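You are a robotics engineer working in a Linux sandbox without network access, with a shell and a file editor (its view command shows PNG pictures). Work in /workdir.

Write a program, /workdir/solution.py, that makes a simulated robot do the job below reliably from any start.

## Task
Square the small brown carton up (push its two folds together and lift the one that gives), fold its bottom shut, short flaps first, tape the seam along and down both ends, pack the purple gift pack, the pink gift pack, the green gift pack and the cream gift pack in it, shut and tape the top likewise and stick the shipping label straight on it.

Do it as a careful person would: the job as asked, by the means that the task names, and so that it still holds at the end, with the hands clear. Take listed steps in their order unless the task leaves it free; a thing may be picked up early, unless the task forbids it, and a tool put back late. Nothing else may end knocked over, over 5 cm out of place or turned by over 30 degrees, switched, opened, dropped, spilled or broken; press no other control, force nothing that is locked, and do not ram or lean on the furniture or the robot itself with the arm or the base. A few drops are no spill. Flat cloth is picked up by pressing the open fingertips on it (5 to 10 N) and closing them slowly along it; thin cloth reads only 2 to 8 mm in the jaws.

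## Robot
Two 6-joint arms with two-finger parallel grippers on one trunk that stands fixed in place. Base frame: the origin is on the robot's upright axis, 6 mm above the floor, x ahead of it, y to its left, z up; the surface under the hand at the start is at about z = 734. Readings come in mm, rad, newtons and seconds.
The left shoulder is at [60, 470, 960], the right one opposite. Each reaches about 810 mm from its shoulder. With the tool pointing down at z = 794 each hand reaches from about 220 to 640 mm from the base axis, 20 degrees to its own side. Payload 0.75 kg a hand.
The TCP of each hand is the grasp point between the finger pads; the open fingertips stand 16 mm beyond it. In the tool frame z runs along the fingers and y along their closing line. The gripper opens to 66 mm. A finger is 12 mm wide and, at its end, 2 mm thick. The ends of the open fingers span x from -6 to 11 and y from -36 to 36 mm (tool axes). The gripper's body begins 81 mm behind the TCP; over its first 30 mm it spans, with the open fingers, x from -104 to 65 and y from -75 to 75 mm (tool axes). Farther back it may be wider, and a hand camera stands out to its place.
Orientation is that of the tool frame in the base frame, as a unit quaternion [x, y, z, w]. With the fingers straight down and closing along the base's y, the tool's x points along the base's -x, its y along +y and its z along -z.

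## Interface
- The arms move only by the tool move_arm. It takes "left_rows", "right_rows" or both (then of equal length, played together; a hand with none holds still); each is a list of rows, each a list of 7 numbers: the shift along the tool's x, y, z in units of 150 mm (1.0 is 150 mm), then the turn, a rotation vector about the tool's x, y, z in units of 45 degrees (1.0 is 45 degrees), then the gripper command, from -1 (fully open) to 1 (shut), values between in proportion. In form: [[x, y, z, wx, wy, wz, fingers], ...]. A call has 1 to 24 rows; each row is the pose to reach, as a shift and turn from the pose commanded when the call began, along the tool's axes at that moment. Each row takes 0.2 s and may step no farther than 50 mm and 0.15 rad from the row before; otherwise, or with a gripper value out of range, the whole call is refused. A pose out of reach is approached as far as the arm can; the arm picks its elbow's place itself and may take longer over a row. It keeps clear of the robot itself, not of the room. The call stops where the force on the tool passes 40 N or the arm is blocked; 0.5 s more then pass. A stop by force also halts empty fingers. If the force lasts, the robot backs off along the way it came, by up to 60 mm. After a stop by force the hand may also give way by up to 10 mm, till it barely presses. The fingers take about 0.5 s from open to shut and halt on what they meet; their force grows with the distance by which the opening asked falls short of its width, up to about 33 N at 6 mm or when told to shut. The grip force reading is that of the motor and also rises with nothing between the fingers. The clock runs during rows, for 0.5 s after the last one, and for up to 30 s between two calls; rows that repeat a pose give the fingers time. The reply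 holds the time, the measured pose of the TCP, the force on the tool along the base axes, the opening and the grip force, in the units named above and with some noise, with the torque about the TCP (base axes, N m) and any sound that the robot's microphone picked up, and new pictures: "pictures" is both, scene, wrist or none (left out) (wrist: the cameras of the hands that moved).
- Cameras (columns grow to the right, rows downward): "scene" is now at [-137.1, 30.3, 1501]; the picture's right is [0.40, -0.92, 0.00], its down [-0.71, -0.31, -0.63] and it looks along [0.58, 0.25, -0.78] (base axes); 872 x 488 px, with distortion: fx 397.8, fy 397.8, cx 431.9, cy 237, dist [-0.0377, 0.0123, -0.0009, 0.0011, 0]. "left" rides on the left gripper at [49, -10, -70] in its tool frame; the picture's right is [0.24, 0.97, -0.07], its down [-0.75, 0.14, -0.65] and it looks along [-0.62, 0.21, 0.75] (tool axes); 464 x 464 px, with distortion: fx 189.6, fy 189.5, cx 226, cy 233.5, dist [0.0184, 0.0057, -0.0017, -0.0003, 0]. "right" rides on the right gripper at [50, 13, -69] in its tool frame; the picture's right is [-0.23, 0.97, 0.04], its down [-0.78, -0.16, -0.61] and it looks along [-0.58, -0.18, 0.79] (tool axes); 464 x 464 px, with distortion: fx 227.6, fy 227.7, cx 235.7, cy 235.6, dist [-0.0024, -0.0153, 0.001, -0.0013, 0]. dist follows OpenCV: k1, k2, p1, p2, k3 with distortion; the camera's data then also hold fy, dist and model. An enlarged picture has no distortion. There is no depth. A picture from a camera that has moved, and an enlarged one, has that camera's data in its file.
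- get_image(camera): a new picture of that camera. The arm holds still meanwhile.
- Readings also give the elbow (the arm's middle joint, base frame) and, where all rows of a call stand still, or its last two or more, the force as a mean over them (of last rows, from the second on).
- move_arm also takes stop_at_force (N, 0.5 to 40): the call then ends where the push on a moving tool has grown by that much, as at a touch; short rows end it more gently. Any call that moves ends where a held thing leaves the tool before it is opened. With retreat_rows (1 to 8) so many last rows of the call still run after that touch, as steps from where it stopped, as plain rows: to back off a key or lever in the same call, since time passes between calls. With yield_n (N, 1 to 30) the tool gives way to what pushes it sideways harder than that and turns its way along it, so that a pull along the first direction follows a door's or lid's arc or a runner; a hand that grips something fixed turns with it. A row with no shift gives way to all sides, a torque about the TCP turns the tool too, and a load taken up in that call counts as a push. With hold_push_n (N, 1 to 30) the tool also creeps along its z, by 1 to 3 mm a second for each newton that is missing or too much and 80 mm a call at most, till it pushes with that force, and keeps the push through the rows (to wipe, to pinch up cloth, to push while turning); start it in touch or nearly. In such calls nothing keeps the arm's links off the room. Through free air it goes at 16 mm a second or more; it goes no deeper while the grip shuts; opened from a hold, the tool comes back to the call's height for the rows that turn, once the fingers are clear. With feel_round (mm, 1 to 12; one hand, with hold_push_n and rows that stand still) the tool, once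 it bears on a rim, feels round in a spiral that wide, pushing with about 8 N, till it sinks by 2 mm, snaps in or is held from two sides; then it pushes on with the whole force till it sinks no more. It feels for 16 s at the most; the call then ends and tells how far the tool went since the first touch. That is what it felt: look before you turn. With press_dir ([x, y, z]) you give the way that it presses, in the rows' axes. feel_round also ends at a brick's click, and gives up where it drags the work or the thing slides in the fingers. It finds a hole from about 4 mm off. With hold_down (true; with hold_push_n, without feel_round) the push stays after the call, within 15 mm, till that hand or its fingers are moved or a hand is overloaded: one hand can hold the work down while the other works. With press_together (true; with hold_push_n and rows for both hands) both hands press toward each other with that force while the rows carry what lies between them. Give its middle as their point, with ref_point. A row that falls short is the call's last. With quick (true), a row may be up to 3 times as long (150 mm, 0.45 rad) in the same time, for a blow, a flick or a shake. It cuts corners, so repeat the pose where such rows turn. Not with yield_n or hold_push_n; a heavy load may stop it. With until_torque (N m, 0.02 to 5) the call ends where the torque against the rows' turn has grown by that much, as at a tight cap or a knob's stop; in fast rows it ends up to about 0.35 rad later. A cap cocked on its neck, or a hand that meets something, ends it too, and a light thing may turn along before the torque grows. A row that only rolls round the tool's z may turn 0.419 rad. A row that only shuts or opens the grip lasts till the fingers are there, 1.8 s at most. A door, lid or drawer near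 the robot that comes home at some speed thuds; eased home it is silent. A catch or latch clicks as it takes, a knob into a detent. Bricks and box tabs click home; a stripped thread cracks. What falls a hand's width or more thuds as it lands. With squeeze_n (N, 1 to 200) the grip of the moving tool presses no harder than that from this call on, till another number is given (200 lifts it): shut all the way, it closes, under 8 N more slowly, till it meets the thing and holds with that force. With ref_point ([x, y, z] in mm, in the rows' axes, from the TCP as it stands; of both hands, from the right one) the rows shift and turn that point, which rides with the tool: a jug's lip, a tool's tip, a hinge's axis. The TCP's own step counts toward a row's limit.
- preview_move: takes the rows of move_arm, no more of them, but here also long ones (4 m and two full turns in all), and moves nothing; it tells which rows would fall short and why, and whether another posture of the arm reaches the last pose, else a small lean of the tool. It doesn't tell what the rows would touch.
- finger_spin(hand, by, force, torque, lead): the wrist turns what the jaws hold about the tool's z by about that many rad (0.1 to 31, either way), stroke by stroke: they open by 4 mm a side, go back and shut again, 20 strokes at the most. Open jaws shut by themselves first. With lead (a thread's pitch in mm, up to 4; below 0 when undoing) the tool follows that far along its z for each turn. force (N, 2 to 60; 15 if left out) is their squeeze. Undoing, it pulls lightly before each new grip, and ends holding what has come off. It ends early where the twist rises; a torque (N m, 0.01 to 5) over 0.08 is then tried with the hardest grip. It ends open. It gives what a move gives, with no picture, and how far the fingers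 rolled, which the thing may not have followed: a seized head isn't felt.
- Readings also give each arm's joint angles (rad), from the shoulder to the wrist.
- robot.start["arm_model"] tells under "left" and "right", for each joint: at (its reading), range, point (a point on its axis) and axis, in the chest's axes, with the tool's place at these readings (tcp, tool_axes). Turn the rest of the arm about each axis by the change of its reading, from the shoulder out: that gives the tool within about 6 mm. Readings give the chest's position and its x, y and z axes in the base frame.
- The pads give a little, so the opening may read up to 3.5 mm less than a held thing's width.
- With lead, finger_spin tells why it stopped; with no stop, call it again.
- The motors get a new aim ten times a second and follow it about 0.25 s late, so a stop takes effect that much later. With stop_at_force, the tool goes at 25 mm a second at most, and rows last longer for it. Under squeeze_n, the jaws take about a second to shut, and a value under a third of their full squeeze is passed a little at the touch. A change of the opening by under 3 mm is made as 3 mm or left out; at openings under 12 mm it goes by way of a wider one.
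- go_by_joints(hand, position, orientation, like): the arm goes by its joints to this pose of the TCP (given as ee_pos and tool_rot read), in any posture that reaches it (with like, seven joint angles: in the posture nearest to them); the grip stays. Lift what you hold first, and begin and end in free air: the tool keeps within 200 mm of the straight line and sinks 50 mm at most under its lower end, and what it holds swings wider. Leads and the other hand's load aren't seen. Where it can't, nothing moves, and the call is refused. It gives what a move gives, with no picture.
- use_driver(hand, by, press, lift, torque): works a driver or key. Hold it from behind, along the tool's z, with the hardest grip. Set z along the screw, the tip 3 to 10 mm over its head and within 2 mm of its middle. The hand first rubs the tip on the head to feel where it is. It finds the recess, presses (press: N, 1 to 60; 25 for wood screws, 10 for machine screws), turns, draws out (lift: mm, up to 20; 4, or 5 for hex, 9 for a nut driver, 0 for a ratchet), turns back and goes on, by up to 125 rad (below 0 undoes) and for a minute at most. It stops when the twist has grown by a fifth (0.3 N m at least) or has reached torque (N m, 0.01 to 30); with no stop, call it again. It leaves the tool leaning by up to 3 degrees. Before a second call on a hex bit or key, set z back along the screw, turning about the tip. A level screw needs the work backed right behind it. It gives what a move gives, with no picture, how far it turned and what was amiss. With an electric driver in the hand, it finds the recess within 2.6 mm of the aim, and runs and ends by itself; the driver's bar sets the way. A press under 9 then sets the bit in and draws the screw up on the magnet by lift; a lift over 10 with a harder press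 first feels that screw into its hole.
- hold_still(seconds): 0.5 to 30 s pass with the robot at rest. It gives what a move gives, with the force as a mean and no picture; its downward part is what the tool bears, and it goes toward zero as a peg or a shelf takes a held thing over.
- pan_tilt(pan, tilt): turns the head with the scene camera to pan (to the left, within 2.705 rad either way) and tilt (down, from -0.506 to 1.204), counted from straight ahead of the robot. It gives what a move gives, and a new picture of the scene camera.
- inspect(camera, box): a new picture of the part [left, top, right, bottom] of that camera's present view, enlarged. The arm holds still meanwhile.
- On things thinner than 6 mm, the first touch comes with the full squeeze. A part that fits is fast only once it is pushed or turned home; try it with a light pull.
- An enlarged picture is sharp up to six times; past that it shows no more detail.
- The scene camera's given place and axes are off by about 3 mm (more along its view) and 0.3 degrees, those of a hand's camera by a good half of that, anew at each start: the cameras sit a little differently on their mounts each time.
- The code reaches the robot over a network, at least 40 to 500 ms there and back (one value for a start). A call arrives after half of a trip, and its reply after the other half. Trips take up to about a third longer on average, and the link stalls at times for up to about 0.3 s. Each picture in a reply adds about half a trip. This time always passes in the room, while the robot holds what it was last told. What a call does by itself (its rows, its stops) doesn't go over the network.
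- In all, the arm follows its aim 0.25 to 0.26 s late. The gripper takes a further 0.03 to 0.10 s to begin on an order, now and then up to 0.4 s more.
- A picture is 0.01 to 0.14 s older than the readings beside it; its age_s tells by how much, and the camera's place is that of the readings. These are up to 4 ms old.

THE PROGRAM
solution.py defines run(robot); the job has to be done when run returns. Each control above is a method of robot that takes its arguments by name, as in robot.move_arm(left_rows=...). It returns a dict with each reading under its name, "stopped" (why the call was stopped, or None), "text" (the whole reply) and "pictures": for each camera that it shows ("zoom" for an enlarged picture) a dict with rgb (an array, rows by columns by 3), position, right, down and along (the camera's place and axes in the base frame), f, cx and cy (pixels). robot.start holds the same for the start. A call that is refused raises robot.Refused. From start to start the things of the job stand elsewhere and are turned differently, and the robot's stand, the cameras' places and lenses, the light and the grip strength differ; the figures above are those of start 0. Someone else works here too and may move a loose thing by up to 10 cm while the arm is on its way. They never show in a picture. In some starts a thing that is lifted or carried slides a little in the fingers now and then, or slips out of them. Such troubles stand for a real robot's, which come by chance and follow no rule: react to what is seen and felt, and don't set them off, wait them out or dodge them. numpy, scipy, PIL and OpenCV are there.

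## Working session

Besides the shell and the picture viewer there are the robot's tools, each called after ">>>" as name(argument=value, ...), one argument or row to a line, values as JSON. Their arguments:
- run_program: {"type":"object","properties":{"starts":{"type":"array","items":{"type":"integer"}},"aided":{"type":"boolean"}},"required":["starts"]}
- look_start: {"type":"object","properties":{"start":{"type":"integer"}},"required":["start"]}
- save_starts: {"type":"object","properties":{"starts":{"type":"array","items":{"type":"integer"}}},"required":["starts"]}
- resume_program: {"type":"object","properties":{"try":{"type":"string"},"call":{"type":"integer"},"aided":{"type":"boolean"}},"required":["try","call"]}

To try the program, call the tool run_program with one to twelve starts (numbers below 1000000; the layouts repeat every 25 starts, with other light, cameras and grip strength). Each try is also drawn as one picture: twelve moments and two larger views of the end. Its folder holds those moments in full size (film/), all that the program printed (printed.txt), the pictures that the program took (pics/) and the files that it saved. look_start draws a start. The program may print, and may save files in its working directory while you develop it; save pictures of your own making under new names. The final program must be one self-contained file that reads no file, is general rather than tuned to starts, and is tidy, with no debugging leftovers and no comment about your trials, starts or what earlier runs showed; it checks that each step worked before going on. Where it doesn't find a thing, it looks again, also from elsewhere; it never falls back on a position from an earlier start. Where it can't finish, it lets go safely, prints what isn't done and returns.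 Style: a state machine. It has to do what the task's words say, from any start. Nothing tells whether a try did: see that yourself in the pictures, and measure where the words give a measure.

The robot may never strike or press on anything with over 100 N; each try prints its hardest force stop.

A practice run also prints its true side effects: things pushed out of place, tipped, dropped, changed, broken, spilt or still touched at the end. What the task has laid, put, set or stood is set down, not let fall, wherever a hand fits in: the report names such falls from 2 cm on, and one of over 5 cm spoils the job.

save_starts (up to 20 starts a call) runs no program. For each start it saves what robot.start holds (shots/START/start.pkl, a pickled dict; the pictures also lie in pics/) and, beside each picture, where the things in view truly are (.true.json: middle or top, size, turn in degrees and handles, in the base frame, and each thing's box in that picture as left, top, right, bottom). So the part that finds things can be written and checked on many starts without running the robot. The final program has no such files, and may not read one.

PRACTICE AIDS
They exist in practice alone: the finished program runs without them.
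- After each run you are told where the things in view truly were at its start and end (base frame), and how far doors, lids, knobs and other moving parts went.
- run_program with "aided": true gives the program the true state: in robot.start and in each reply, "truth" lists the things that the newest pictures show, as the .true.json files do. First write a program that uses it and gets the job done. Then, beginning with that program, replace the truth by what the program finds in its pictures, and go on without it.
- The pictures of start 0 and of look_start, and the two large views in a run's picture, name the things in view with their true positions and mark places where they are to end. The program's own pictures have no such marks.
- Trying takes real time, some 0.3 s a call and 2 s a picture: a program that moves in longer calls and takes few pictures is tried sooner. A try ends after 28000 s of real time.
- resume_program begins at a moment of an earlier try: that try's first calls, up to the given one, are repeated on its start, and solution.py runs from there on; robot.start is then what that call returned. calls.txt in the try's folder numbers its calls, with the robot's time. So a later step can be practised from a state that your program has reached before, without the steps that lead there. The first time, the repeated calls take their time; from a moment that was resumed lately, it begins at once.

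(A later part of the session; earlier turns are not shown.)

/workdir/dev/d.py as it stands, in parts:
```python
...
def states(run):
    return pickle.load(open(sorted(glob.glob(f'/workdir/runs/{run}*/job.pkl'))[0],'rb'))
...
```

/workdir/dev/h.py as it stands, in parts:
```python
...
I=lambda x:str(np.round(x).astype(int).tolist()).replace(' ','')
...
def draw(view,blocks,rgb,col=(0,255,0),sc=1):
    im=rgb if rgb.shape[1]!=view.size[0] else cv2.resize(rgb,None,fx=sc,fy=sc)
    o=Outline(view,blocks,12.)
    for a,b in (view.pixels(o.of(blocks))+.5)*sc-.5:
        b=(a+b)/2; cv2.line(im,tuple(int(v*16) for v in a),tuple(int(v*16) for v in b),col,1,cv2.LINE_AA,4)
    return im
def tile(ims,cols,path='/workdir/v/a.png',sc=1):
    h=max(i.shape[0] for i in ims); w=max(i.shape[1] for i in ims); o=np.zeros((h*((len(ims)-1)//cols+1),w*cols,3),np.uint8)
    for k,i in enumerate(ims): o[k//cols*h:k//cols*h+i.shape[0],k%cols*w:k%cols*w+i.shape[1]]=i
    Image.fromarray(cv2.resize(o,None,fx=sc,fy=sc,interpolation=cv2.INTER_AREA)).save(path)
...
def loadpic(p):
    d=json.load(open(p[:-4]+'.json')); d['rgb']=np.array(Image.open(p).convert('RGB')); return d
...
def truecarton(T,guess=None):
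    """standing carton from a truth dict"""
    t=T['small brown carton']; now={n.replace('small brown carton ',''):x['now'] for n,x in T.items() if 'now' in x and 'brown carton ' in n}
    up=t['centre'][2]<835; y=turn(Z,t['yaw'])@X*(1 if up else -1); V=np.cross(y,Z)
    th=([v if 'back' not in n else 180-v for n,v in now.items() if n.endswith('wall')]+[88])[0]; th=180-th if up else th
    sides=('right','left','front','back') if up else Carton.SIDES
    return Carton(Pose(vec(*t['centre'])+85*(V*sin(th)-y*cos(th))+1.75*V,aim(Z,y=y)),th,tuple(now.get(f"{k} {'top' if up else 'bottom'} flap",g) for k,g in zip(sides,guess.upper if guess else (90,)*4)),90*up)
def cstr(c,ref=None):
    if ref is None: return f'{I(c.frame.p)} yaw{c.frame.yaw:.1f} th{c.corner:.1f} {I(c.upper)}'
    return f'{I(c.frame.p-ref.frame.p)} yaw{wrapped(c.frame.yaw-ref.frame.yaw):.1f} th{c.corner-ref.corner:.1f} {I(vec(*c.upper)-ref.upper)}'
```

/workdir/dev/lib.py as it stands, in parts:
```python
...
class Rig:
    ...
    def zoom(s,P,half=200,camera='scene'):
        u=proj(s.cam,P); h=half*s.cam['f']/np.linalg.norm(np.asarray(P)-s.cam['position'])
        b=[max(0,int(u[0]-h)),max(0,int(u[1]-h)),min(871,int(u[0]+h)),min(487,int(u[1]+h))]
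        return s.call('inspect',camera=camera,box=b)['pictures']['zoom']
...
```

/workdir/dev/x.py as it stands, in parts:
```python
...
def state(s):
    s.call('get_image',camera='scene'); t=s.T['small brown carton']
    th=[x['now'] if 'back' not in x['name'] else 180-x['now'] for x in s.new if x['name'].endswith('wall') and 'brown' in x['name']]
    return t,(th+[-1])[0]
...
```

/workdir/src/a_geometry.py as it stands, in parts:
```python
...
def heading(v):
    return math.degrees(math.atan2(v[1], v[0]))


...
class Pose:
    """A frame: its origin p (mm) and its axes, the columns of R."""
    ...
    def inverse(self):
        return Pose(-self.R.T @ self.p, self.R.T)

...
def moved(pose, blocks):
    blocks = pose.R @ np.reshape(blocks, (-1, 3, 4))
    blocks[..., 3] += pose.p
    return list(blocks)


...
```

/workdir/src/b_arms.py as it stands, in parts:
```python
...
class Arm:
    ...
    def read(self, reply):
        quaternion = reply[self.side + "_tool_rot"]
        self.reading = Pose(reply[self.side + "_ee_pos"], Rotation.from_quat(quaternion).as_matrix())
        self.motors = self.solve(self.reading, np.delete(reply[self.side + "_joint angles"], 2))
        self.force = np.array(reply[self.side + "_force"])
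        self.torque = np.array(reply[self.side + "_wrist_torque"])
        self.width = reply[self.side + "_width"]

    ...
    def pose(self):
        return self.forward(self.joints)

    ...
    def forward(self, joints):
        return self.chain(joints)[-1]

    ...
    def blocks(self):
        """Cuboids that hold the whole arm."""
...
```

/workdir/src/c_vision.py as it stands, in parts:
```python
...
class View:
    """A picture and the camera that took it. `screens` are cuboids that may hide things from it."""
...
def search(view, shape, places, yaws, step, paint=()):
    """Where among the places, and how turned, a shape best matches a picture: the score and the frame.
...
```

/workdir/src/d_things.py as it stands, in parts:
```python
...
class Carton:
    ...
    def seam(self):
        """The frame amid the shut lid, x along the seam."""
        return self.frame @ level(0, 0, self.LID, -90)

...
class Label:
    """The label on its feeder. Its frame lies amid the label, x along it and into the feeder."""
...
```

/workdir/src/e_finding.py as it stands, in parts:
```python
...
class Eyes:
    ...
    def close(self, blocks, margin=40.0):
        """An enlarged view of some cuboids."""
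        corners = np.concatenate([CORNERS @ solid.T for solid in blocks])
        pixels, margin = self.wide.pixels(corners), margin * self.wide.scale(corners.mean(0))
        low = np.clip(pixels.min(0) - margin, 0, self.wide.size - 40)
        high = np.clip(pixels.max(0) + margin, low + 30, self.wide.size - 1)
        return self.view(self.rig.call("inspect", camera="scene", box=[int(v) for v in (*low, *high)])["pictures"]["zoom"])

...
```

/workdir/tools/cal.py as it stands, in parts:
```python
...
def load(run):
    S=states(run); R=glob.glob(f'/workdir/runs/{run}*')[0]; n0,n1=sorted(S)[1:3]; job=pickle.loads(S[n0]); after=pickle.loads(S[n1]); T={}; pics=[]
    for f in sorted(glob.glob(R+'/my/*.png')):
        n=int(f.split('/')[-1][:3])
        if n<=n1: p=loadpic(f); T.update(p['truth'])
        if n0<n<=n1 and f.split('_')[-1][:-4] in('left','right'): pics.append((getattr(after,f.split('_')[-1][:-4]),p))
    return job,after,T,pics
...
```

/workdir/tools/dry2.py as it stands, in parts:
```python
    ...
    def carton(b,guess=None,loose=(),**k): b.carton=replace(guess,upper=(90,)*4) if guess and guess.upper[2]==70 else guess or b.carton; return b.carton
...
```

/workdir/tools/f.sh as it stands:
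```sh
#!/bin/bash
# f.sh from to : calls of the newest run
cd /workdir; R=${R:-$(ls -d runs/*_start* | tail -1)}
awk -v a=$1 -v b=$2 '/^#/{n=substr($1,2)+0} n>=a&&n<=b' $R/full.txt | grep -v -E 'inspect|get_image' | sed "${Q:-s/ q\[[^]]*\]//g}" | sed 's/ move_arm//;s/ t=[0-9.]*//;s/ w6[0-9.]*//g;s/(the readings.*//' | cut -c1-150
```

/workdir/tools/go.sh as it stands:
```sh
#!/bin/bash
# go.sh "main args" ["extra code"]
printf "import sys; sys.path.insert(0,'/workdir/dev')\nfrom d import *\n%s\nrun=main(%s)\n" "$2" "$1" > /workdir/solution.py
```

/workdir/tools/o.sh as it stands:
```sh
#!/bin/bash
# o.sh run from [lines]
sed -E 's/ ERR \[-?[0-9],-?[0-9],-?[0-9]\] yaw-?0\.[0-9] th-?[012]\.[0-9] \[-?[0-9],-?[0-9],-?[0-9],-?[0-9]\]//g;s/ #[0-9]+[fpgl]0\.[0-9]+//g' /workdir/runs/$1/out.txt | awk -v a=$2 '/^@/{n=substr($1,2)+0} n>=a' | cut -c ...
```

```bash
cd /workdir && tools/o.sh 099_start11 0 14 | tail -n +3; cat > /tmp/a.py <<'EOF'
import sys; sys.path.insert(0,'/workdir/dev')
from d import *
ims=[]
for f in ('099_start9/my/232_zoom','099_start11/my/513_zoom','099_start6/my/161_zoom'):
    w=loadpic(f'runs/{f}.png'); ims.append(w['rgb'][:,204:668])
job=pickle.loads(states('099_start11')[613]); p=loadpic('runs/099_start11/my/610_right.png'); a=job.right; A=p['arms']['right']
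v=View(p,a.forward(np.array(A['q']))@Pose(a.camera_offset)@Pose(A['p'],A['R']).inverse())
ims.append(draw(v,moved(job.bench.label,[*Label.EDGE,Label.FEEDER]),p['rgb']))
tile(ims,4)
EOF
python3 /tmp/a.py; R=runs/099_start6 tools/f.sh 141 157; R=runs/099_start9 tools/f.sh 126 137
```

```text
   #43 swing
@19 calibrate_arms F10 8s #44cal0.69 [ 1.2 0.  0. -2.7 -2.1 4.3] [-0.4 0.5 -0.3 0.7 -0.3 -1.4][5,0,1]
@46 clear_packs F0 4s #58S0.82[1,3,1] #60S0.84[0,0,1]
   #91 L95 !! stopped in row 7 (right hand): the force on the tool passed its limit at 45 N 
place_carton: stopped in row 7 (right hand): the force on the tool passed its limit at 45 N (the readings are from after the stop)
@60 place_carton F22 4s #64S0.69[5,1,0] #83S0.82[1,3,1] #85S0.84[0,0,1] #89S0.69[4,1,0]
@95 clear_packs F0 4s #107S0.82[1,3,1] #109S0.84[0,0,1]
@109 place_carton F12 4s #113S0.69[5,1,0] #131S0.82[1,3,0] #133S0.84[0,0,0]
@133 open_carton F26 0s #137S0.67[4,2,-1]
@163 check_opened F5 1s #166Ly0.69 th18[5,1,-1]
@166 stand_carton F7 0s
@174 check_standing F4 3s #176C0.72th14
#141 L319 l p[394,140,1044] F[0,-1,2] w24.9 r p[367,-75,1046] F[7,10,4] w25.2
#142 L320 l p[395,140,1002] F[4,-3,3] w24.9 r p[367,-75,1005] F[7,9,3] w25.2
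#143 L321 l p[394,140,1002] F[-4,2,0] w2.4 r p[366,-75,1004] F[-2,0,1] w2.4
#144 L324 l p[390,137,1019] F[-6,8,-4] w2.4 r p[372,-117,1014] F[-3,-6,-4] w2.4
#145 L324 l p[392,135,1007] F[0,2,3] w2.4 r p[371,-113,1006] F[5,3,12] w2.4
#146 L346 l p[404,115,1008] F[-7,7,-3] w39.9 r p[403,-94,1007] F[-8,-8,-4] w39.9
#147 L348 l p[411,69,988] F[0,7,21] w39.6 r p[415,-51,984] F[7,-5,16] w39.6
#148 L349 l p[409,76,975] F[-4,5,25] w0.0 r p[404,-52,970] F[-5,-6,21] w0.0
#149 L350 l p[413,109,954] F[6,-9,32] w0.0 r p[405,-82,953] F[0,10,32] w0.0
#150 L353 l p[413,113,952] F[7,-8,32] w0.0 r p[405,-85,951] F[1,10,30] w0.0
#151 L353 l p[413,117,949] F[6,-8,31] w0.0 r p[405,-89,949] F[2,10,27] w0.0
#152 L353 l p[413,124,944] F[4,-3,26] w0.0 r p[405,-93,949] F[1,10,26] w0.0
#153 L353 l p[413,125,944] F[7,-8,25] w0.0 r p[405,-96,947] F[2,10,28] w0.0
#154 L353 l p[411,129,939] F[4,-5,21] w0.0 r p[405,-99,946] F[2,9,26] w0.0
#155 L353 l p[410,129,939] F[6,-8,21] w0.0 r p[404,-103,945] F[2,8,25] w0.0
#156 L354 l p[427,130,937] F[4,-4,2] w0.0 r p[421,-99,946] F[3,4,6] w0.0
   !! ['stopped in row 4 (left hand): the force on the tool passed its limit at 44 N 
#157 L55 r p[397,-101,1023] F[0,-1,-3] w0.0
#126 L319 l p[364,144,1044] F[7,-6,2] w25.1 r p[354,-72,1044] F[5,6,4] w24.8
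#127 L320 l p[364,144,1005] F[5,-6,3] w25.1 r p[353,-72,1010] F[6,8,3] w24.8
#128 L321 l p[364,145,1005] F[3,-4,0] w2.2 r p[353,-72,1010] F[2,3,0] w2.5
#129 L324 l p[388,135,1023] F[-5,3,-3] w2.2 r p[370,-115,1019] F[-2,-2,-3] w2.5
#130 L324 l p[391,132,1011] F[2,-2,4] w2.2 r p[369,-111,1010] F[7,7,10] w2.5
#131 L346 l p[405,115,1012] F[-8,6,-4] w39.7 r p[402,-94,1013] F[-8,-8,-4] w40.3
#132 L348 l p[407,65,978] F[8,-4,11] w39.1 r p[400,-42,979] F[2,3,12] w39.7
#133 L349 l p[400,80,936] F[-4,2,1] w0.0 r p[397,-58,937] F[-4,-2,1] w0.0
#134 L350 l p[397,112,907] F[6,-13,0] w0.0 r p[396,-89,910] F[5,13,1] w0.0
#135 L353 l p[396,112,907] F[6,-18,0] w0.0 r p[395,-89,910] F[5,19,0] w0.0
#136 L353 l p[394,111,907] F[6,-22,-1] w0.0 r p[394,-90,911] F[5,23,0] w0.0
#137 L354 l p[402,70,1069] F[-7,11,-5] w0.0 r p[401,-50,1070] F[-7,-12,-5] w0.0
```

View /workdir/v/a.png

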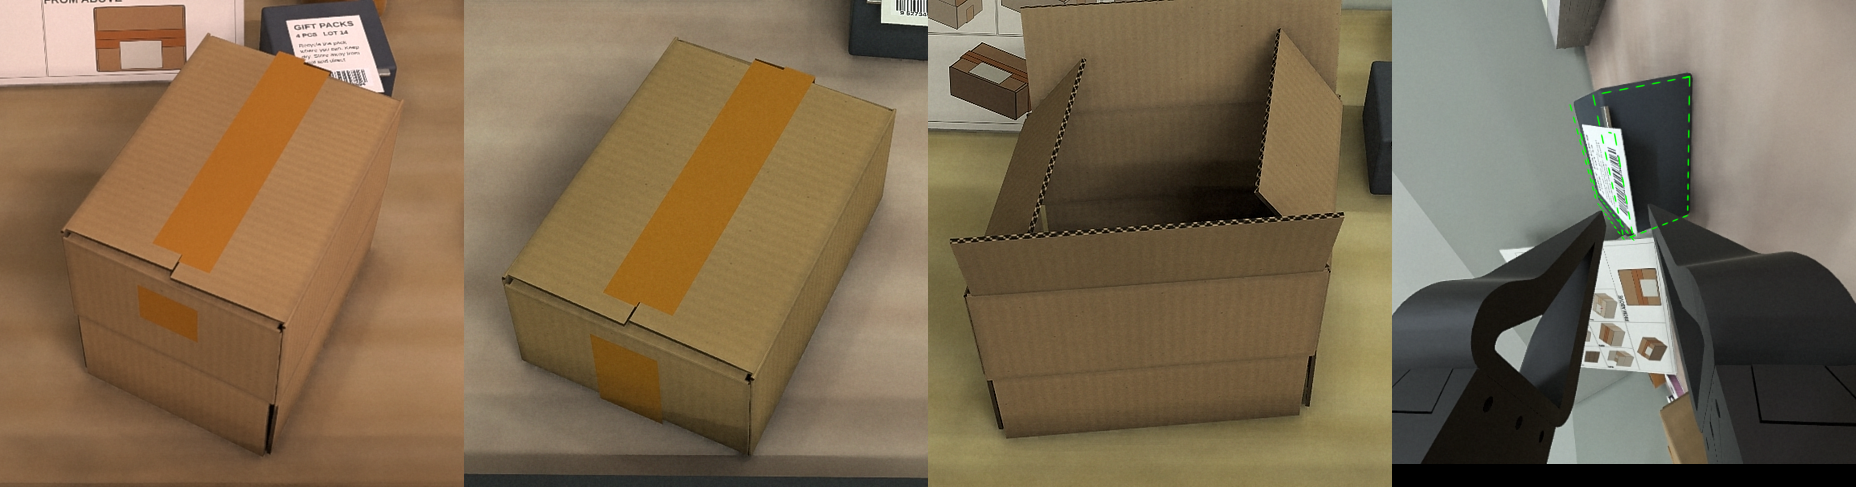

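```bash
cd /workdir && python3 - <<'EOF'
import json,glob
for R in sorted(glob.glob('/workdir/runs/09[5-9]*')):
    for f in sorted(glob.glob(R+'/my/*zoom.json')):
        j=json.load(open(f))
        if j['state'] in('check_bottom_short_flaps','turn_carton'):
            t=j['truth'].get('small brown carton inside'); print(R[-11:],t['top'],t['yaw'],end=' | '); break
EOF
cat > dev/x1.py <<'EOF'
from d import *
def spy(job,names=('move',),fitit=True):
    """picture and truth after each move"""
    import h
    for name in names:
        f=getattr(Rig,name); f=getattr(f,'inner',f)
        def g(rig,*a,f=f,**k):
            r=f(rig,*a,**k); c=job.bench.carton; v=job.eyes.close(c.blocks()); tap=rig.robot
            if 'small brown carton' in tap.new:
                t=truecarton(tap.new,c); L=[x.lineno for x in traceback.extract_stack() if x.filename.endswith('g_job.py')][-1:]
                print(f'  #{tap.n} L{L} true',cstr(t),'walls' if any(n.endswith('wall') and 'brown' in n for n in tap.new) else '',*[f"{x.side[0]}{I(x.pose.p)}F{I(x.force)}T{x.torque[2]:.2f} h{heading(x.pose.R[:,0]):.0f}" for x in rig.arms])
            return r
        g.inner=f; setattr(Rig,name,g)
def split(job):
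    f=Rig.move
    def g(rig,ways,**k):
        n=max(len(w) if isinstance(w,list) else 1 for w in ways.values())
        if n==1: return f(rig,ways,**k)
        for i in range(0,n,1 if n<8 else 2): f(rig,{a:w[i:i+(1 if n<8 else 2)] for a,w in ways.items()},**{**k,'onward':i>0 or k.get('onward',False)})
    Rig.move=g
def f(job): spy(job); split(job); job.most=0
EOF
tools/go.sh "resume=('099_start6',135),until='turn_carton',hook=f" "from x1 import *"
```

```text
/095_start0 [377.0, 16.0, 915.0] -93.0 | /095_start1 [384.0, 14.0, 917.0] -89.0 | /095_start2 [383.0, 13.0, 912.0] -91.0 | /096_start3 [375.0, 15.0, 923.0] -89.0 | /096_start5 [389.0, 12.0, 926.0] -89.0 | /096_start6 [381.0, 23.0, 928.0] -88.0 | /096_start7 [382.0, 15.0, 921.0] -90.0 | /096_start8 [380.0, 13.0, 911.0] -89.0 | /098_start3 [378.0, 15.0, 923.0] -90.0 | /098_start4 [386.0, 15.0, 925.0] -91.0 | /098_start6 [383.0, 20.0, 928.0] -85.0 | /098_start7 [382.0, 16.0, 921.0] -90.0 | 099_start11 [381.0, 14.0, 926.0] -90.0 | /099_start4 [384.0, 15.0, 925.0] -91.0 | /099_start6 [397.0, 29.0, 928.0] -85.0 | /099_start9 [382.0, 12.0, 931.0] -91.0 | 
```

>>> resume_program(
  try="099_start6",
  call=135,
  aided=true,
)

```text
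start 6: the program ran to its end; ended at 262 s after 61 calls; force stops 0; side effects: none; picture: runs/100_start6/film.png
truly, at the start (base frame, mm): small brown carton middle [354.0, 74.0, 749.0], turned -92.0 degrees; purple gift pack middle [530.0, 365.0, 766.0], turned -71.0 degrees; small brown carton inside top [309.0, 76.0, 836.0], turned -92.0 degrees; pink gift pack middle [256.0, 331.0, 766.0], turned -67.0 degrees; green gift pack middle [412.0, 406.0, 766.0], turned 58.0 degrees; cream gift pack middle [561.0, 96.0, 766.0], turned -92.0 degrees; shipping label middle [582.0, -240.0, 822.0], turned -92.0 degrees; small brown carton back wall middle [347.0, -95.0, 759.0], turned to 178.0 degrees (shut 90.0, open 0.0); small brown carton back top flap middle [441.0, -99.0, 759.0], turned to 0.0 degrees (shut 90.0, open 0.0); small brown carton back bottom flap middle [253.0, -92.0, 759.0], turned to 0.0 degrees (shut 90.0, open 0.0); small brown carton left wall middle [355.0, 109.0, 756.0], turned to 2.0 degrees (shut 90.0, open 0.0); small brown carton front top flap middle [448.0, 71.0, 749.0], turned to 0.0 degrees (shut 90.0, open 0.0); small brown carton front bottom flap middle [260.0, 78.0, 749.0], turned to 0.0 degrees (shut 90.0, open 0.0); small brown carton left top flap middle [445.0, 106.0, 756.0], turned to 0.0 degrees (shut 90.0, open 0.0); small brown carton left bottom flap middle [265.0, 113.0, 756.0], turned to 0.0 degrees (shut 90.0, open 0.0); label feeder middle [608.0, -241.0, 785.0], turned -92.0 degrees
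truly, at the end (base frame, mm): small brown carton middle [297.0, 17.0, 884.0], turned -84.0 degrees; purple gift pack middle [530.0, 365.0, 766.0], turned -71.0 degrees; small brown carton inside top [383.0, 26.0, 928.0], turned -84.0 degrees; pink gift pack middle [256.0, 331.0, 766.0], turned -67.0 degrees; green gift pack middle [412.0, 406.0, 766.0], turned 58.0 degrees; cream gift pack middle [284.0, 489.0, 766.0], turned 90.0 degrees; shipping label middle [582.0, -240.0, 822.0], turned -92.0 degrees; small brown carton back bottom flap middle [476.0, 29.0, 977.0], turned to -8.2 degrees (shut 90.0, open 0.0); small brown carton left bottom flap middle [373.0, 101.0, 926.0], turned to 96.0 degrees (shut 90.0, open 0.0); small brown carton right bottom flap middle [393.0, -55.0, 927.0], turned to 94.6 degrees (shut 90.0, open 0.0); small brown carton front bottom flap middle [291.0, 16.0, 977.0], turned to -7.7 degrees (shut 90.0, open 0.0); small brown carton left wall middle [371.0, 144.0, 884.0], turned to 87.7 degrees (shut 90.0, open 0.0); small brown carton right wall middle [396.0, -98.0, 884.0], turned to 87.7 degrees (shut 90.0, open 0.0); small brown carton back wall middle [470.0, 29.0, 884.0], turned to 92.3 degrees (shut 90.0, open 0.0); small brown carton left top flap middle [371.0, 144.0, 794.0], turned to 0.1 degrees (shut 90.0, open 0.0); small brown carton right top flap middle [396.0, -98.0, 794.0], turned to 0.1 degrees (shut 90.0, open 0.0)
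truly, parts that move: small brown carton back wall turns from 90 (shut) to 0 (open) degrees: 178 at the start, 53.7 to 178 on the way, 92.3 at the end; small brown carton back top flap turns from 90 (shut) to 0 (open) degrees: 0 at the start, 0 to 0.2 on the way, 0.2 at the end; small brown carton back bottom flap turns from 90 (shut) to 0 (open) degrees: 0 at the start, -23.3 to 0.1 on the way, -8.2 at the end; small brown carton left wall turns from 90 (shut) to 0 (open) degrees: 2 at the start, 2 to 126.3 on the way, 87.7 at the end; small brown carton front top flap turns from 90 (shut) to 0 (open) degrees: 0 at the start, 0 to 0.2 on the way, 0.2 at the end; small brown carton front bottom flap turns from 90 (shut) to 0 (open) degrees: 0 at the start, -22.2 to 0.1 on the way, -7.7 at the end; small brown carton left top flap turns from 90 (shut) to 0 (open) degrees: 0 at the start, 0 to 0.1 on the way, 0.1 at the end; small brown carton left bottom flap turns from 90 (shut) to 0 (open) degrees: 0 at the start, -2.1 to 160.5 on the way, 96 at the end
```

```bash
cd /workdir && cut -c1-170 $(ls -d runs/*_start* | tail -1)/out.txt
```

```text
  #142 L[319] true [373,34,884] yaw-5.0 th14.6 [0,0,0,0] walls l[394,140,1044]F[2,-2,3]T0.02 h100 r[367,-75,1047]F[8,10,5]T0.00 h100
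  #144 L[320] true [375,35,884] yaw-5.0 th17.4 [0,0,0,0] walls l[396,140,1004]F[-2,2,-1]T0.00 h100 r[368,-75,1008]F[6,8,2]T-0.01 h100
  #147 L[324] true [376,36,894] yaw-3.0 th13.0 [0,-2,0,0] walls l[394,141,1014]F[-4,5,-4]T-0.03 h100 r[366,-75,1017]F[-8,-8,-5]T0.12 h100
  #149 L[324] true [384,28,895] yaw1.0 th55.6 [-2,0,0,0] walls l[396,138,1021]F[-5,5,-2]T-0.22 h147 r[367,-95,1016]F[8,7,2]T-0.05 h147
  #151 L[324] true [384,18,893] yaw3.0 th89.9 [-1,2,0,0] walls l[393,134,1021]F[1,1,0]T-0.20 h-176 r[371,-115,1016]F[8,6,2]T-0.15 h-176
  #153 L[324] true [382,19,888] yaw4.0 th126.3 [1,3,0,0] walls l[388,141,1014]F[7,-6,1]T-0.25 h-139 r[376,-122,1012]F[8,6,1]T-0.05 h-139
  #155 L[324] true [381,18,893] yaw3.0 th88.5 [-1,1,0,0] walls l[391,134,1019]F[-4,6,-2]T-0.13 h-178 r[370,-115,1016]F[-3,-6,-2]T0.02 h-178
  #157 L[324] true [379,19,884] yaw3.0 th87.2 [2,-1,0,0] walls l[392,136,1005]F[1,1,6]T-0.20 h-179 r[371,-113,1008]F[4,2,11]T-0.07 h-178
@135 square_carton F14 2s #140C0.83th15
  #159 L[346] true [386,16,884] yaw8.0 th80.8 [1,1,0,0] walls l[403,115,1008]F[-6,6,-2]T0.03 h-179 r[403,-94,1007]F[-8,-9,-4]T-0.01 h-179
  #161 L[348] true [391,17,884] yaw7.0 th65.7 [10,12,-2,-3] walls l[407,102,1006]F[8,-1,2]T-0.06 h-178 r[408,-81,1008]F[8,4,3]T0.03 h-180
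  #163 L[348] true [393,10,884] yaw7.0 th68.8 [20,27,-6,-9] walls l[409,89,1006]F[8,1,4]T-0.07 h-177 r[410,-68,1007]F[6,1,4]T0.01 h179
  #165 L[348] true [394,8,884] yaw6.0 th71.0 [34,40,-11,-14] walls l[407,77,1002]F[4,3,8]T-0.07 h-176 r[409,-58,999]F[6,-2,6]T0.04 h178
  #167 L[348] true [395,8,884] yaw5.0 th74.2 [48,52,-15,-18] walls l[409,71,994]F[3,4,13]T-0.03 h-173 r[408,-51,988]F[4,-4,9]T0.11 h175
  #169 L[348] true [398,10,884] yaw5.0 th75.2 [60,61,-22,-23] walls l[410,67,985]F[3,3,19]T-0.03 h-170 r[409,-47,979]F[4,-4,14]T0.06 h173
  #171 L[349] true [394,14,884] yaw5.0 th84.2 [74,74,-16,-15] walls l[411,74,964]F[2,4,15]T0.05 h-172 r[399,-48,955]F[-7,-6,11]T0.05 h175
  #173 L[349] true [386,17,884] yaw6.0 th87.7 [103,90,-8,-8] walls l[400,81,933]F[-3,2,1]T0.00 h-175 r[399,-58,935]F[-4,-3,3]T0.02 h177
  #175 L[350] true [386,17,884] yaw6.0 th87.7 [113,102,-8,-8] walls l[398,84,925]F[-5,3,3]T0.01 h-177 r[398,-64,924]F[-3,-4,2]T0.05 h179
  #177 L[350] true [386,17,884] yaw6.0 th87.7 [125,113,-8,-8] walls l[397,90,916]F[-3,1,1]T0.00 h-179 r[398,-70,917]F[-4,-3,3]T0.02 h-179
  #179 L[350] true [386,16,884] yaw6.0 th87.3 [138,125,-9,-8] walls l[397,98,909]F[-5,3,2]T0.02 h179 r[398,-78,911]F[-3,-3,3]T-0.06 h-177
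  #181 L[350] true [385,13,884] yaw5.0 th86.9 [154,134,-9,-8] walls l[396,107,903]F[3,-9,-1]T-0.02 h178 r[397,-85,906]F[6,12,2]T-0.15 h-177
  #183 L[350] true [385,13,884] yaw5.0 th87.2 [160,139,-8,-8] walls l[397,112,901]F[5,-13,-1]T0.09 h178 r[398,-91,907]F[4,11,2]T-0.14 h-176
  #190 L[354] true [383,23,884] yaw6.0 th89.5 [124,122,-8,-8] walls l[404,97,916]F[-5,4,1]T0.01 h-178 r[402,-75,914]F[-5,-7,2]T-0.11 h-179
  #192 L[354] true [384,23,884] yaw6.0 th87.7 [103,95,-8,-8] walls l[403,84,932]F[6,-6,0]T0.00 h-174 r[401,-61,933]F[6,7,0]T-0.03 h176
  #194 L[354] true [384,23,884] yaw6.0 th87.7 [96,95,-8,-8] walls l[402,80,953]F[6,-6,0]T-0.04 h-172 r[402,-58,956]F[6,6,0]T0.05 h174
  #196 L[354] true [384,23,884] yaw6.0 th87.7 [96,95,-8,-8] walls l[404,72,1065]F[-7,8,-4]T-0.06 h-178 r[402,-49,1062]F[-7,-9,-4]T0.01 h180
@157 fold_bottom_short_flaps F24 1s
@196 END ['square the carton up']
```

```bash
cd /workdir && R=runs/099_start11 Q='s/x/x/' tools/f.sh 65 68;  R=runs/099_start11 Q='s/x/x/' tools/f.sh 90 91; R=runs/099_start11 Q='s/x/x/' tools/f.sh 114 116; R=runs/099_start11 tools/f.sh 300 306; for r in "099_start9 186 215" "099_start11 468 497" "099_start11 242 270" "099_start11 544 572"; do set -- $r; echo $1; R=runs/$1 tools/f.sh $2 $3 | awk '/^#/{p=0} /L5(3|4)[0-9] r/{p=1} p' | tr '\n' ' ' | sed "s/   !! \['heard: /~/g;s/rip,* */r/g;s/'\]//g;s/ L5[0-9]* r//g" | sed 's/#/\n#/g' | tail -13 | head -10; done
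```

```text
#65 L94 l p[330,222,788] F[1,-2,2] w0.0 q[41,19,125,7,27,62] r p[478,-62,779] F[2,2,2] w0.0 q[41,60,46,10,73,10]
#66 L95 l p[343,202,770] F[-6,9,19] w0.0 q[40,25,118,13,29,35] r p[383,-116,772] F[10,3,8] w0.0 q[44,36,96,12,40,30]
#67 L95 l p[351,190,770] F[-5,9,18] w0.0 q[40,27,114,14,32,25] r p[334,-130,772] F[9,3,10] w0.0 q[48,30,109,11,31,44]
#68 L97 l p[347,188,770] F[10,2,7] w0.0 q[41,27,115,14,30,26] r p[322,-133,772] F[8,1,12] w0.0 q[50,28,111,11,30,45]
#90 L94 l p[343,189,787] F[2,-1,2] w0.0 q[41,24,115,13,35,30] r p[335,-133,784] F[1,1,2] w0.0 q[48,29,106,11,38,40]
#91 L95 l p[344,189,770] F[0,-1,1] w0.0 q[41,27,115,14,32,28] r p[335,-133,773] F[-4,-3,1] w0.0 q[48,30,107,12,36,39]
   !! ['stopped in row 7 (right hand): the force on the tool passed its limit at 45 N 
#114 L94 l p[343,189,794] F[1,-1,2] w0.0 q[41,23,115,13,35,30] r p[341,-132,787] F[1,0,2] w0.0 q[47,29,106,11,38,39]
#115 L95 l p[349,187,770] F[-3,4,10] w0.0 q[40,27,114,15,32,24] r p[335,-133,772] F[8,-2,9] w0.4 q[48,29,109,11,31,43]
#116 L97 l p[342,187,770] F[7,-2,2] w0.0 q[41,26,116,16,31,24] r p[323,-131,772] F[8,2,6] w0.1 q[50,29,111,11,31,45]
#300 L630 r p[328,-161,916] F[1,1,4] w0.0
#301 L631 l p[443,84,849] F[-6,4,4] w0.0 r p[343,-130,855] F[-2,-3,4] w0.0
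#302 L632 l p[444,83,850] F[3,0,-4] w0.0 r p[344,-127,853] F[-2,-3,5] w0.0
#303 L632 l p[445,83,854] F[5,-3,-5] w0.0
#304 L633 l p[451,76,924] F[5,16,-2] w0.0 r p[356,-108,917] F[-6,-13,-6] w0.0
#305 L633 l p[454,83,879] F[8,13,1] w0.0 r p[359,-101,877] F[-10,-18,3] w0.0
#306 L633 l p[456,85,831] F[-1,22,13] w0.0 r p[360,-100,827] F[-16,-26,17] w0.0
099_start9
099_start11
099_start11
099_start11
```

```bash
cd /workdir && cat > tools/tp.py <<'EOF'
"""roller track in the seam's frame while taping"""
import sys; sys.path.insert(0,'/workdir/dev')
from d import *
for R in sorted(sum((glob.glob(f'/workdir/runs/{r}*') for r in sys.argv[2:]),[])):
    S=states(R.split('/')[-1]); ks=sorted(S); L=re.split(r'\n(?=#)',open(R+'/full.txt').read()); C={int(l.split()[0][1:]):l for l in L}
    for a,b in zip(ks,ks[1:]):
        try: j=pickle.loads(S[a])
        except AttributeError: continue
        if j.state.__name__!='lay_tape' or a+1 not in C: continue
        o=[]
        for n in range(a+1,b+1):
            m=re.search(r' r p\S+ F(\S+) w(\S+) q(\S+)',C[n]); p=re.search(r' r p(\S+)',C[n])
            if not m: o.append('|') if o[-1]!='|' else 0; continue
            P=Pose(eval(p[1]),j.right.forward(np.radians(eval(m[3]))).R); r=j.bench.carton.seam.inverse()@P@j.gun_grip.inverse()@Gun.ROLLER
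            o.append(f"{r[0]:.0f},{r[2]:.0f}"+(f"w{float(m[2])-j.gun_width:.1f}" if float(m[2])-j.gun_width>.25 else '')+'r'*C[n].count('rip')+'S'*C[n].count('snap'))
        s=' '.join(o).split('|'); print(R.split('/')[-1],a,s[int(sys.argv[1])] if len(s)>1 else s[0])
EOF
python3 tools/tp.py 1 096 098 099
```

```text
096_start3 223 157,-53 128,-53 127,-53 123,-53 120,-53w0.3 116,-53w0.7 115,-12w0.7 166,39 300,10 239,34 346,-58 352,-177 354,-178w11.9 346,-62w11.9 346,-58w36.9 342,18w36.9 -26,97w36.9 -78,115w36.9
096_start3 258 157,-53 131,-53 126,-53 124,-53w0.5 120,-11w0.7 163,38 285,9 227,51 342,-39 349,-157 350,-157w11.9 343,-39w11.9 343,-37w36.9 340,41w36.9 -28,119w36.9 -76,136w36.9
096_start3 291 161,-54 127,-53r 127,-53 122,-53w0.5 120,-12w0.5 163,38S 289,10 227,44 342,-44 350,-162 352,-163w11.9 343,-41w11.9 343,-42w36.9 340,37w36.9 -27,116w36.9 -77,132w36.9
096_start3 324 159,-53 131,-53r 128,-53w0.3 122,-54w0.5 122,-12w0.7 164,37S 289,9 225,45 341,-42 350,-159 351,-155w11.9 341,-39w11.9 341,-41w36.9 338,41w36.9 -29,119w36.9 -75,132w36.9
096_start3 357 
096_start5 193  -41,7rrr -117,1w0.4rrrr -151,-14 -135,-13 -130,-7w0.4r -126,-2w0.9 -121,-2w1.3 -121,-39w1.5r -117,-41w1.5 -119,-41w1.5 -121,-40w1.5 -121,-40w1.5S -183,13w1.5 -113,64 -104,66
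096_start5 429  -38,1w0.6rrr -116,-5w0.6rrrr -149,-21 -134,-18 -128,-12r -124,-6w0.9 -121,-7w1.1 -120,-10w1.3r -114,-44w1.7rrS -111,-45w1.7 -113,-45w1.7 -116,-44w1.7 -119,-43w1.7 -182,6w1.7S -109,60w0.4 -102,63w0.4
096_start6 189  -42,4w0.3rrr -122,-17rrr -152,-16 -127,-12 -119,-7 -117,-2 -112,3 -111,3 -111,3 -114,-2w0.3 -115,-3w0.6 -117,-3w0.6 -116,-1w0.3 -117,-29S -180,6 -180,12 -113,61 -104,65
096_start6 265  -43,4w0.3rrr -123,-14rrr -154,-15 -126,-13 -121,-8 -119,-2 -118,0 -112,4 -112,5 -115,-0w0.3 -119,-4w0.6 -118,-1w0.6 -117,2w0.3 -118,-27S -179,7rS -180,12 -110,64 -100,64
096_start7 234  -44,-6w1.6rrrr -116,-6w1.6rrrr -151,-19w0.3 -131,-24w0.3 -132,-21w0.3 -126,-14w0.7r -126,-15w0.9 -121,-15w1.4 -116,-46w1.6r -118,-52w1.6S -180,6w1.6 -113,56w0.7 -104,58w0.7
096_start8 192  -40,5w0.4rrrr -115,1w0.5rrrr -151,-17 -134,-15 -131,-10r -126,-6w0.7 -122,-7w1.1r -119,-6w1.6 -116,-40w1.7r -113,-43w1.7 -113,-42w1.7 -116,-40w1.7 -118,-39w1.7 -179,11w1.7 -111,62w0.9S -103,64w0.5
096_start8 419  -41,4rr -113,2w0.6rrrr -147,-15 -134,-15 -130,-11r -125,-3w0.6 -122,-6w1.2 -117,-6w1.5r -114,-41w1.8rrS -112,-43w1.8 -112,-43w1.8 -116,-42w1.8 -115,-39w1.8 -177,11w1.8S -107,62w0.8 -103,63w0.6
098_start3 190  -40,6w0.5rrrr -117,0w0.5rrrr -151,-15 -137,-15 -132,-10w0.5r -128,-5w0.9 -123,-5w1.4r -121,-38w1.4r -119,-41w1.4 -120,-42w1.4 -121,-42w1.4 -123,-40w1.4 -180,13w1.4S -112,64w1.4 -104,66w1.4
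098_start3 419  -40,7w0.3rrr -115,2w0.5rrrr -151,-15 -137,-13 -130,-8w0.5r -124,-2w1.1 -123,-5w1.2r -120,-5w1.8 -119,-41w2.0rrS -116,-43w2.0 -118,-43w2.0 -118,-40w2.0 -119,-38w2.0 -180,11w2.0 -114,62w2.0S -102,65w2.0
098_start4 189  -40,7rrr -117,3w0.4rrrr -152,-14 -136,-12 -130,-7w0.4r -126,-2w0.9 -122,-3w1.3 -120,-38w1.3r -118,-41w1.3 -120,-40w1.3 -120,-39w1.3 -122,-39w1.3S -181,14w1.1 -112,63 -104,65
098_start7 219  -43,-8w2.6rrr -119,-12w2.6rrrr -153,-22w0.5r -134,-24w0.5 -133,-21w0.7r -129,-17w0.9 -125,-13w1.4 -124,-48w1.4r -121,-50w1.4 -120,-46w1.4 -126,-47w1.4 -128,-44w1.4 -182,4w1.4 -114,56w0.7S -102,59w0.7
098_start7 439  -43,-7w1.9rrrr -119,-13w1.9rrr -153,-23w0.3r -133,-23w0.3 -132,-21w0.5 -127,-15w0.7r -125,-13w0.9 -120,-13w1.4 -118,-48w1.6rrS -117,-52w1.6r -119,-49w1.6 -122,-47w1.6 -124,-45w1.6 -181,4w1.6 -111,56w0.7S -101,59w0.7
099_start11 242  -44,-8w2.2rrr -120,-13w2.1rrrr -153,-22w0.4r -131,-21w0.4 -131,-19w0.6 -127,-14w1.0r -123,-13w1.3 -122,-48w1.5r -119,-50w1.5 -120,-48w1.6 -125,-47w1.5 -125,-44w1.5 -180,5w1.2 -112,58S -106,60
099_start11 468  -45,-9w1.9rrr -119,-11w1.9rrr -151,-20 -133,-23 -131,-19w0.6 -125,-13w1.0 -126,-13w1.2rS -121,-14w1.6 -119,-48w1.9rrS -116,-50w2.1 -117,-47w1.9 -122,-46w1.9 -122,-43w1.9 -182,4w1.2 -112,58S -102,60
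099_start11 544  -46,-8w1.9rrrr -120,-12w1.9rrr -153,-22w0.3r -132,-22w0.3 -130,-17w0.5 -126,-12w1.1 -124,-13w1.3r -122,-50w1.6rrS -119,-52w1.7 -120,-49w1.7 -121,-46w1.7 -125,-45w1.7 -181,5w1.3 -115,56S -100,59
099_start9 186  -45,-9w1.9rrr -118,-11w1.9rrrr -152,-22w0.3 -138,-24w0.3 -134,-20w0.9rS -128,-12w1.2 -126,-14w1.5 -122,-47w1.9r -121,-51w1.9 -121,-47w1.9 -125,-44w1.9 -126,-42w1.9 -181,6w1.9 -109,58w0.6S -102,61w0.6
```

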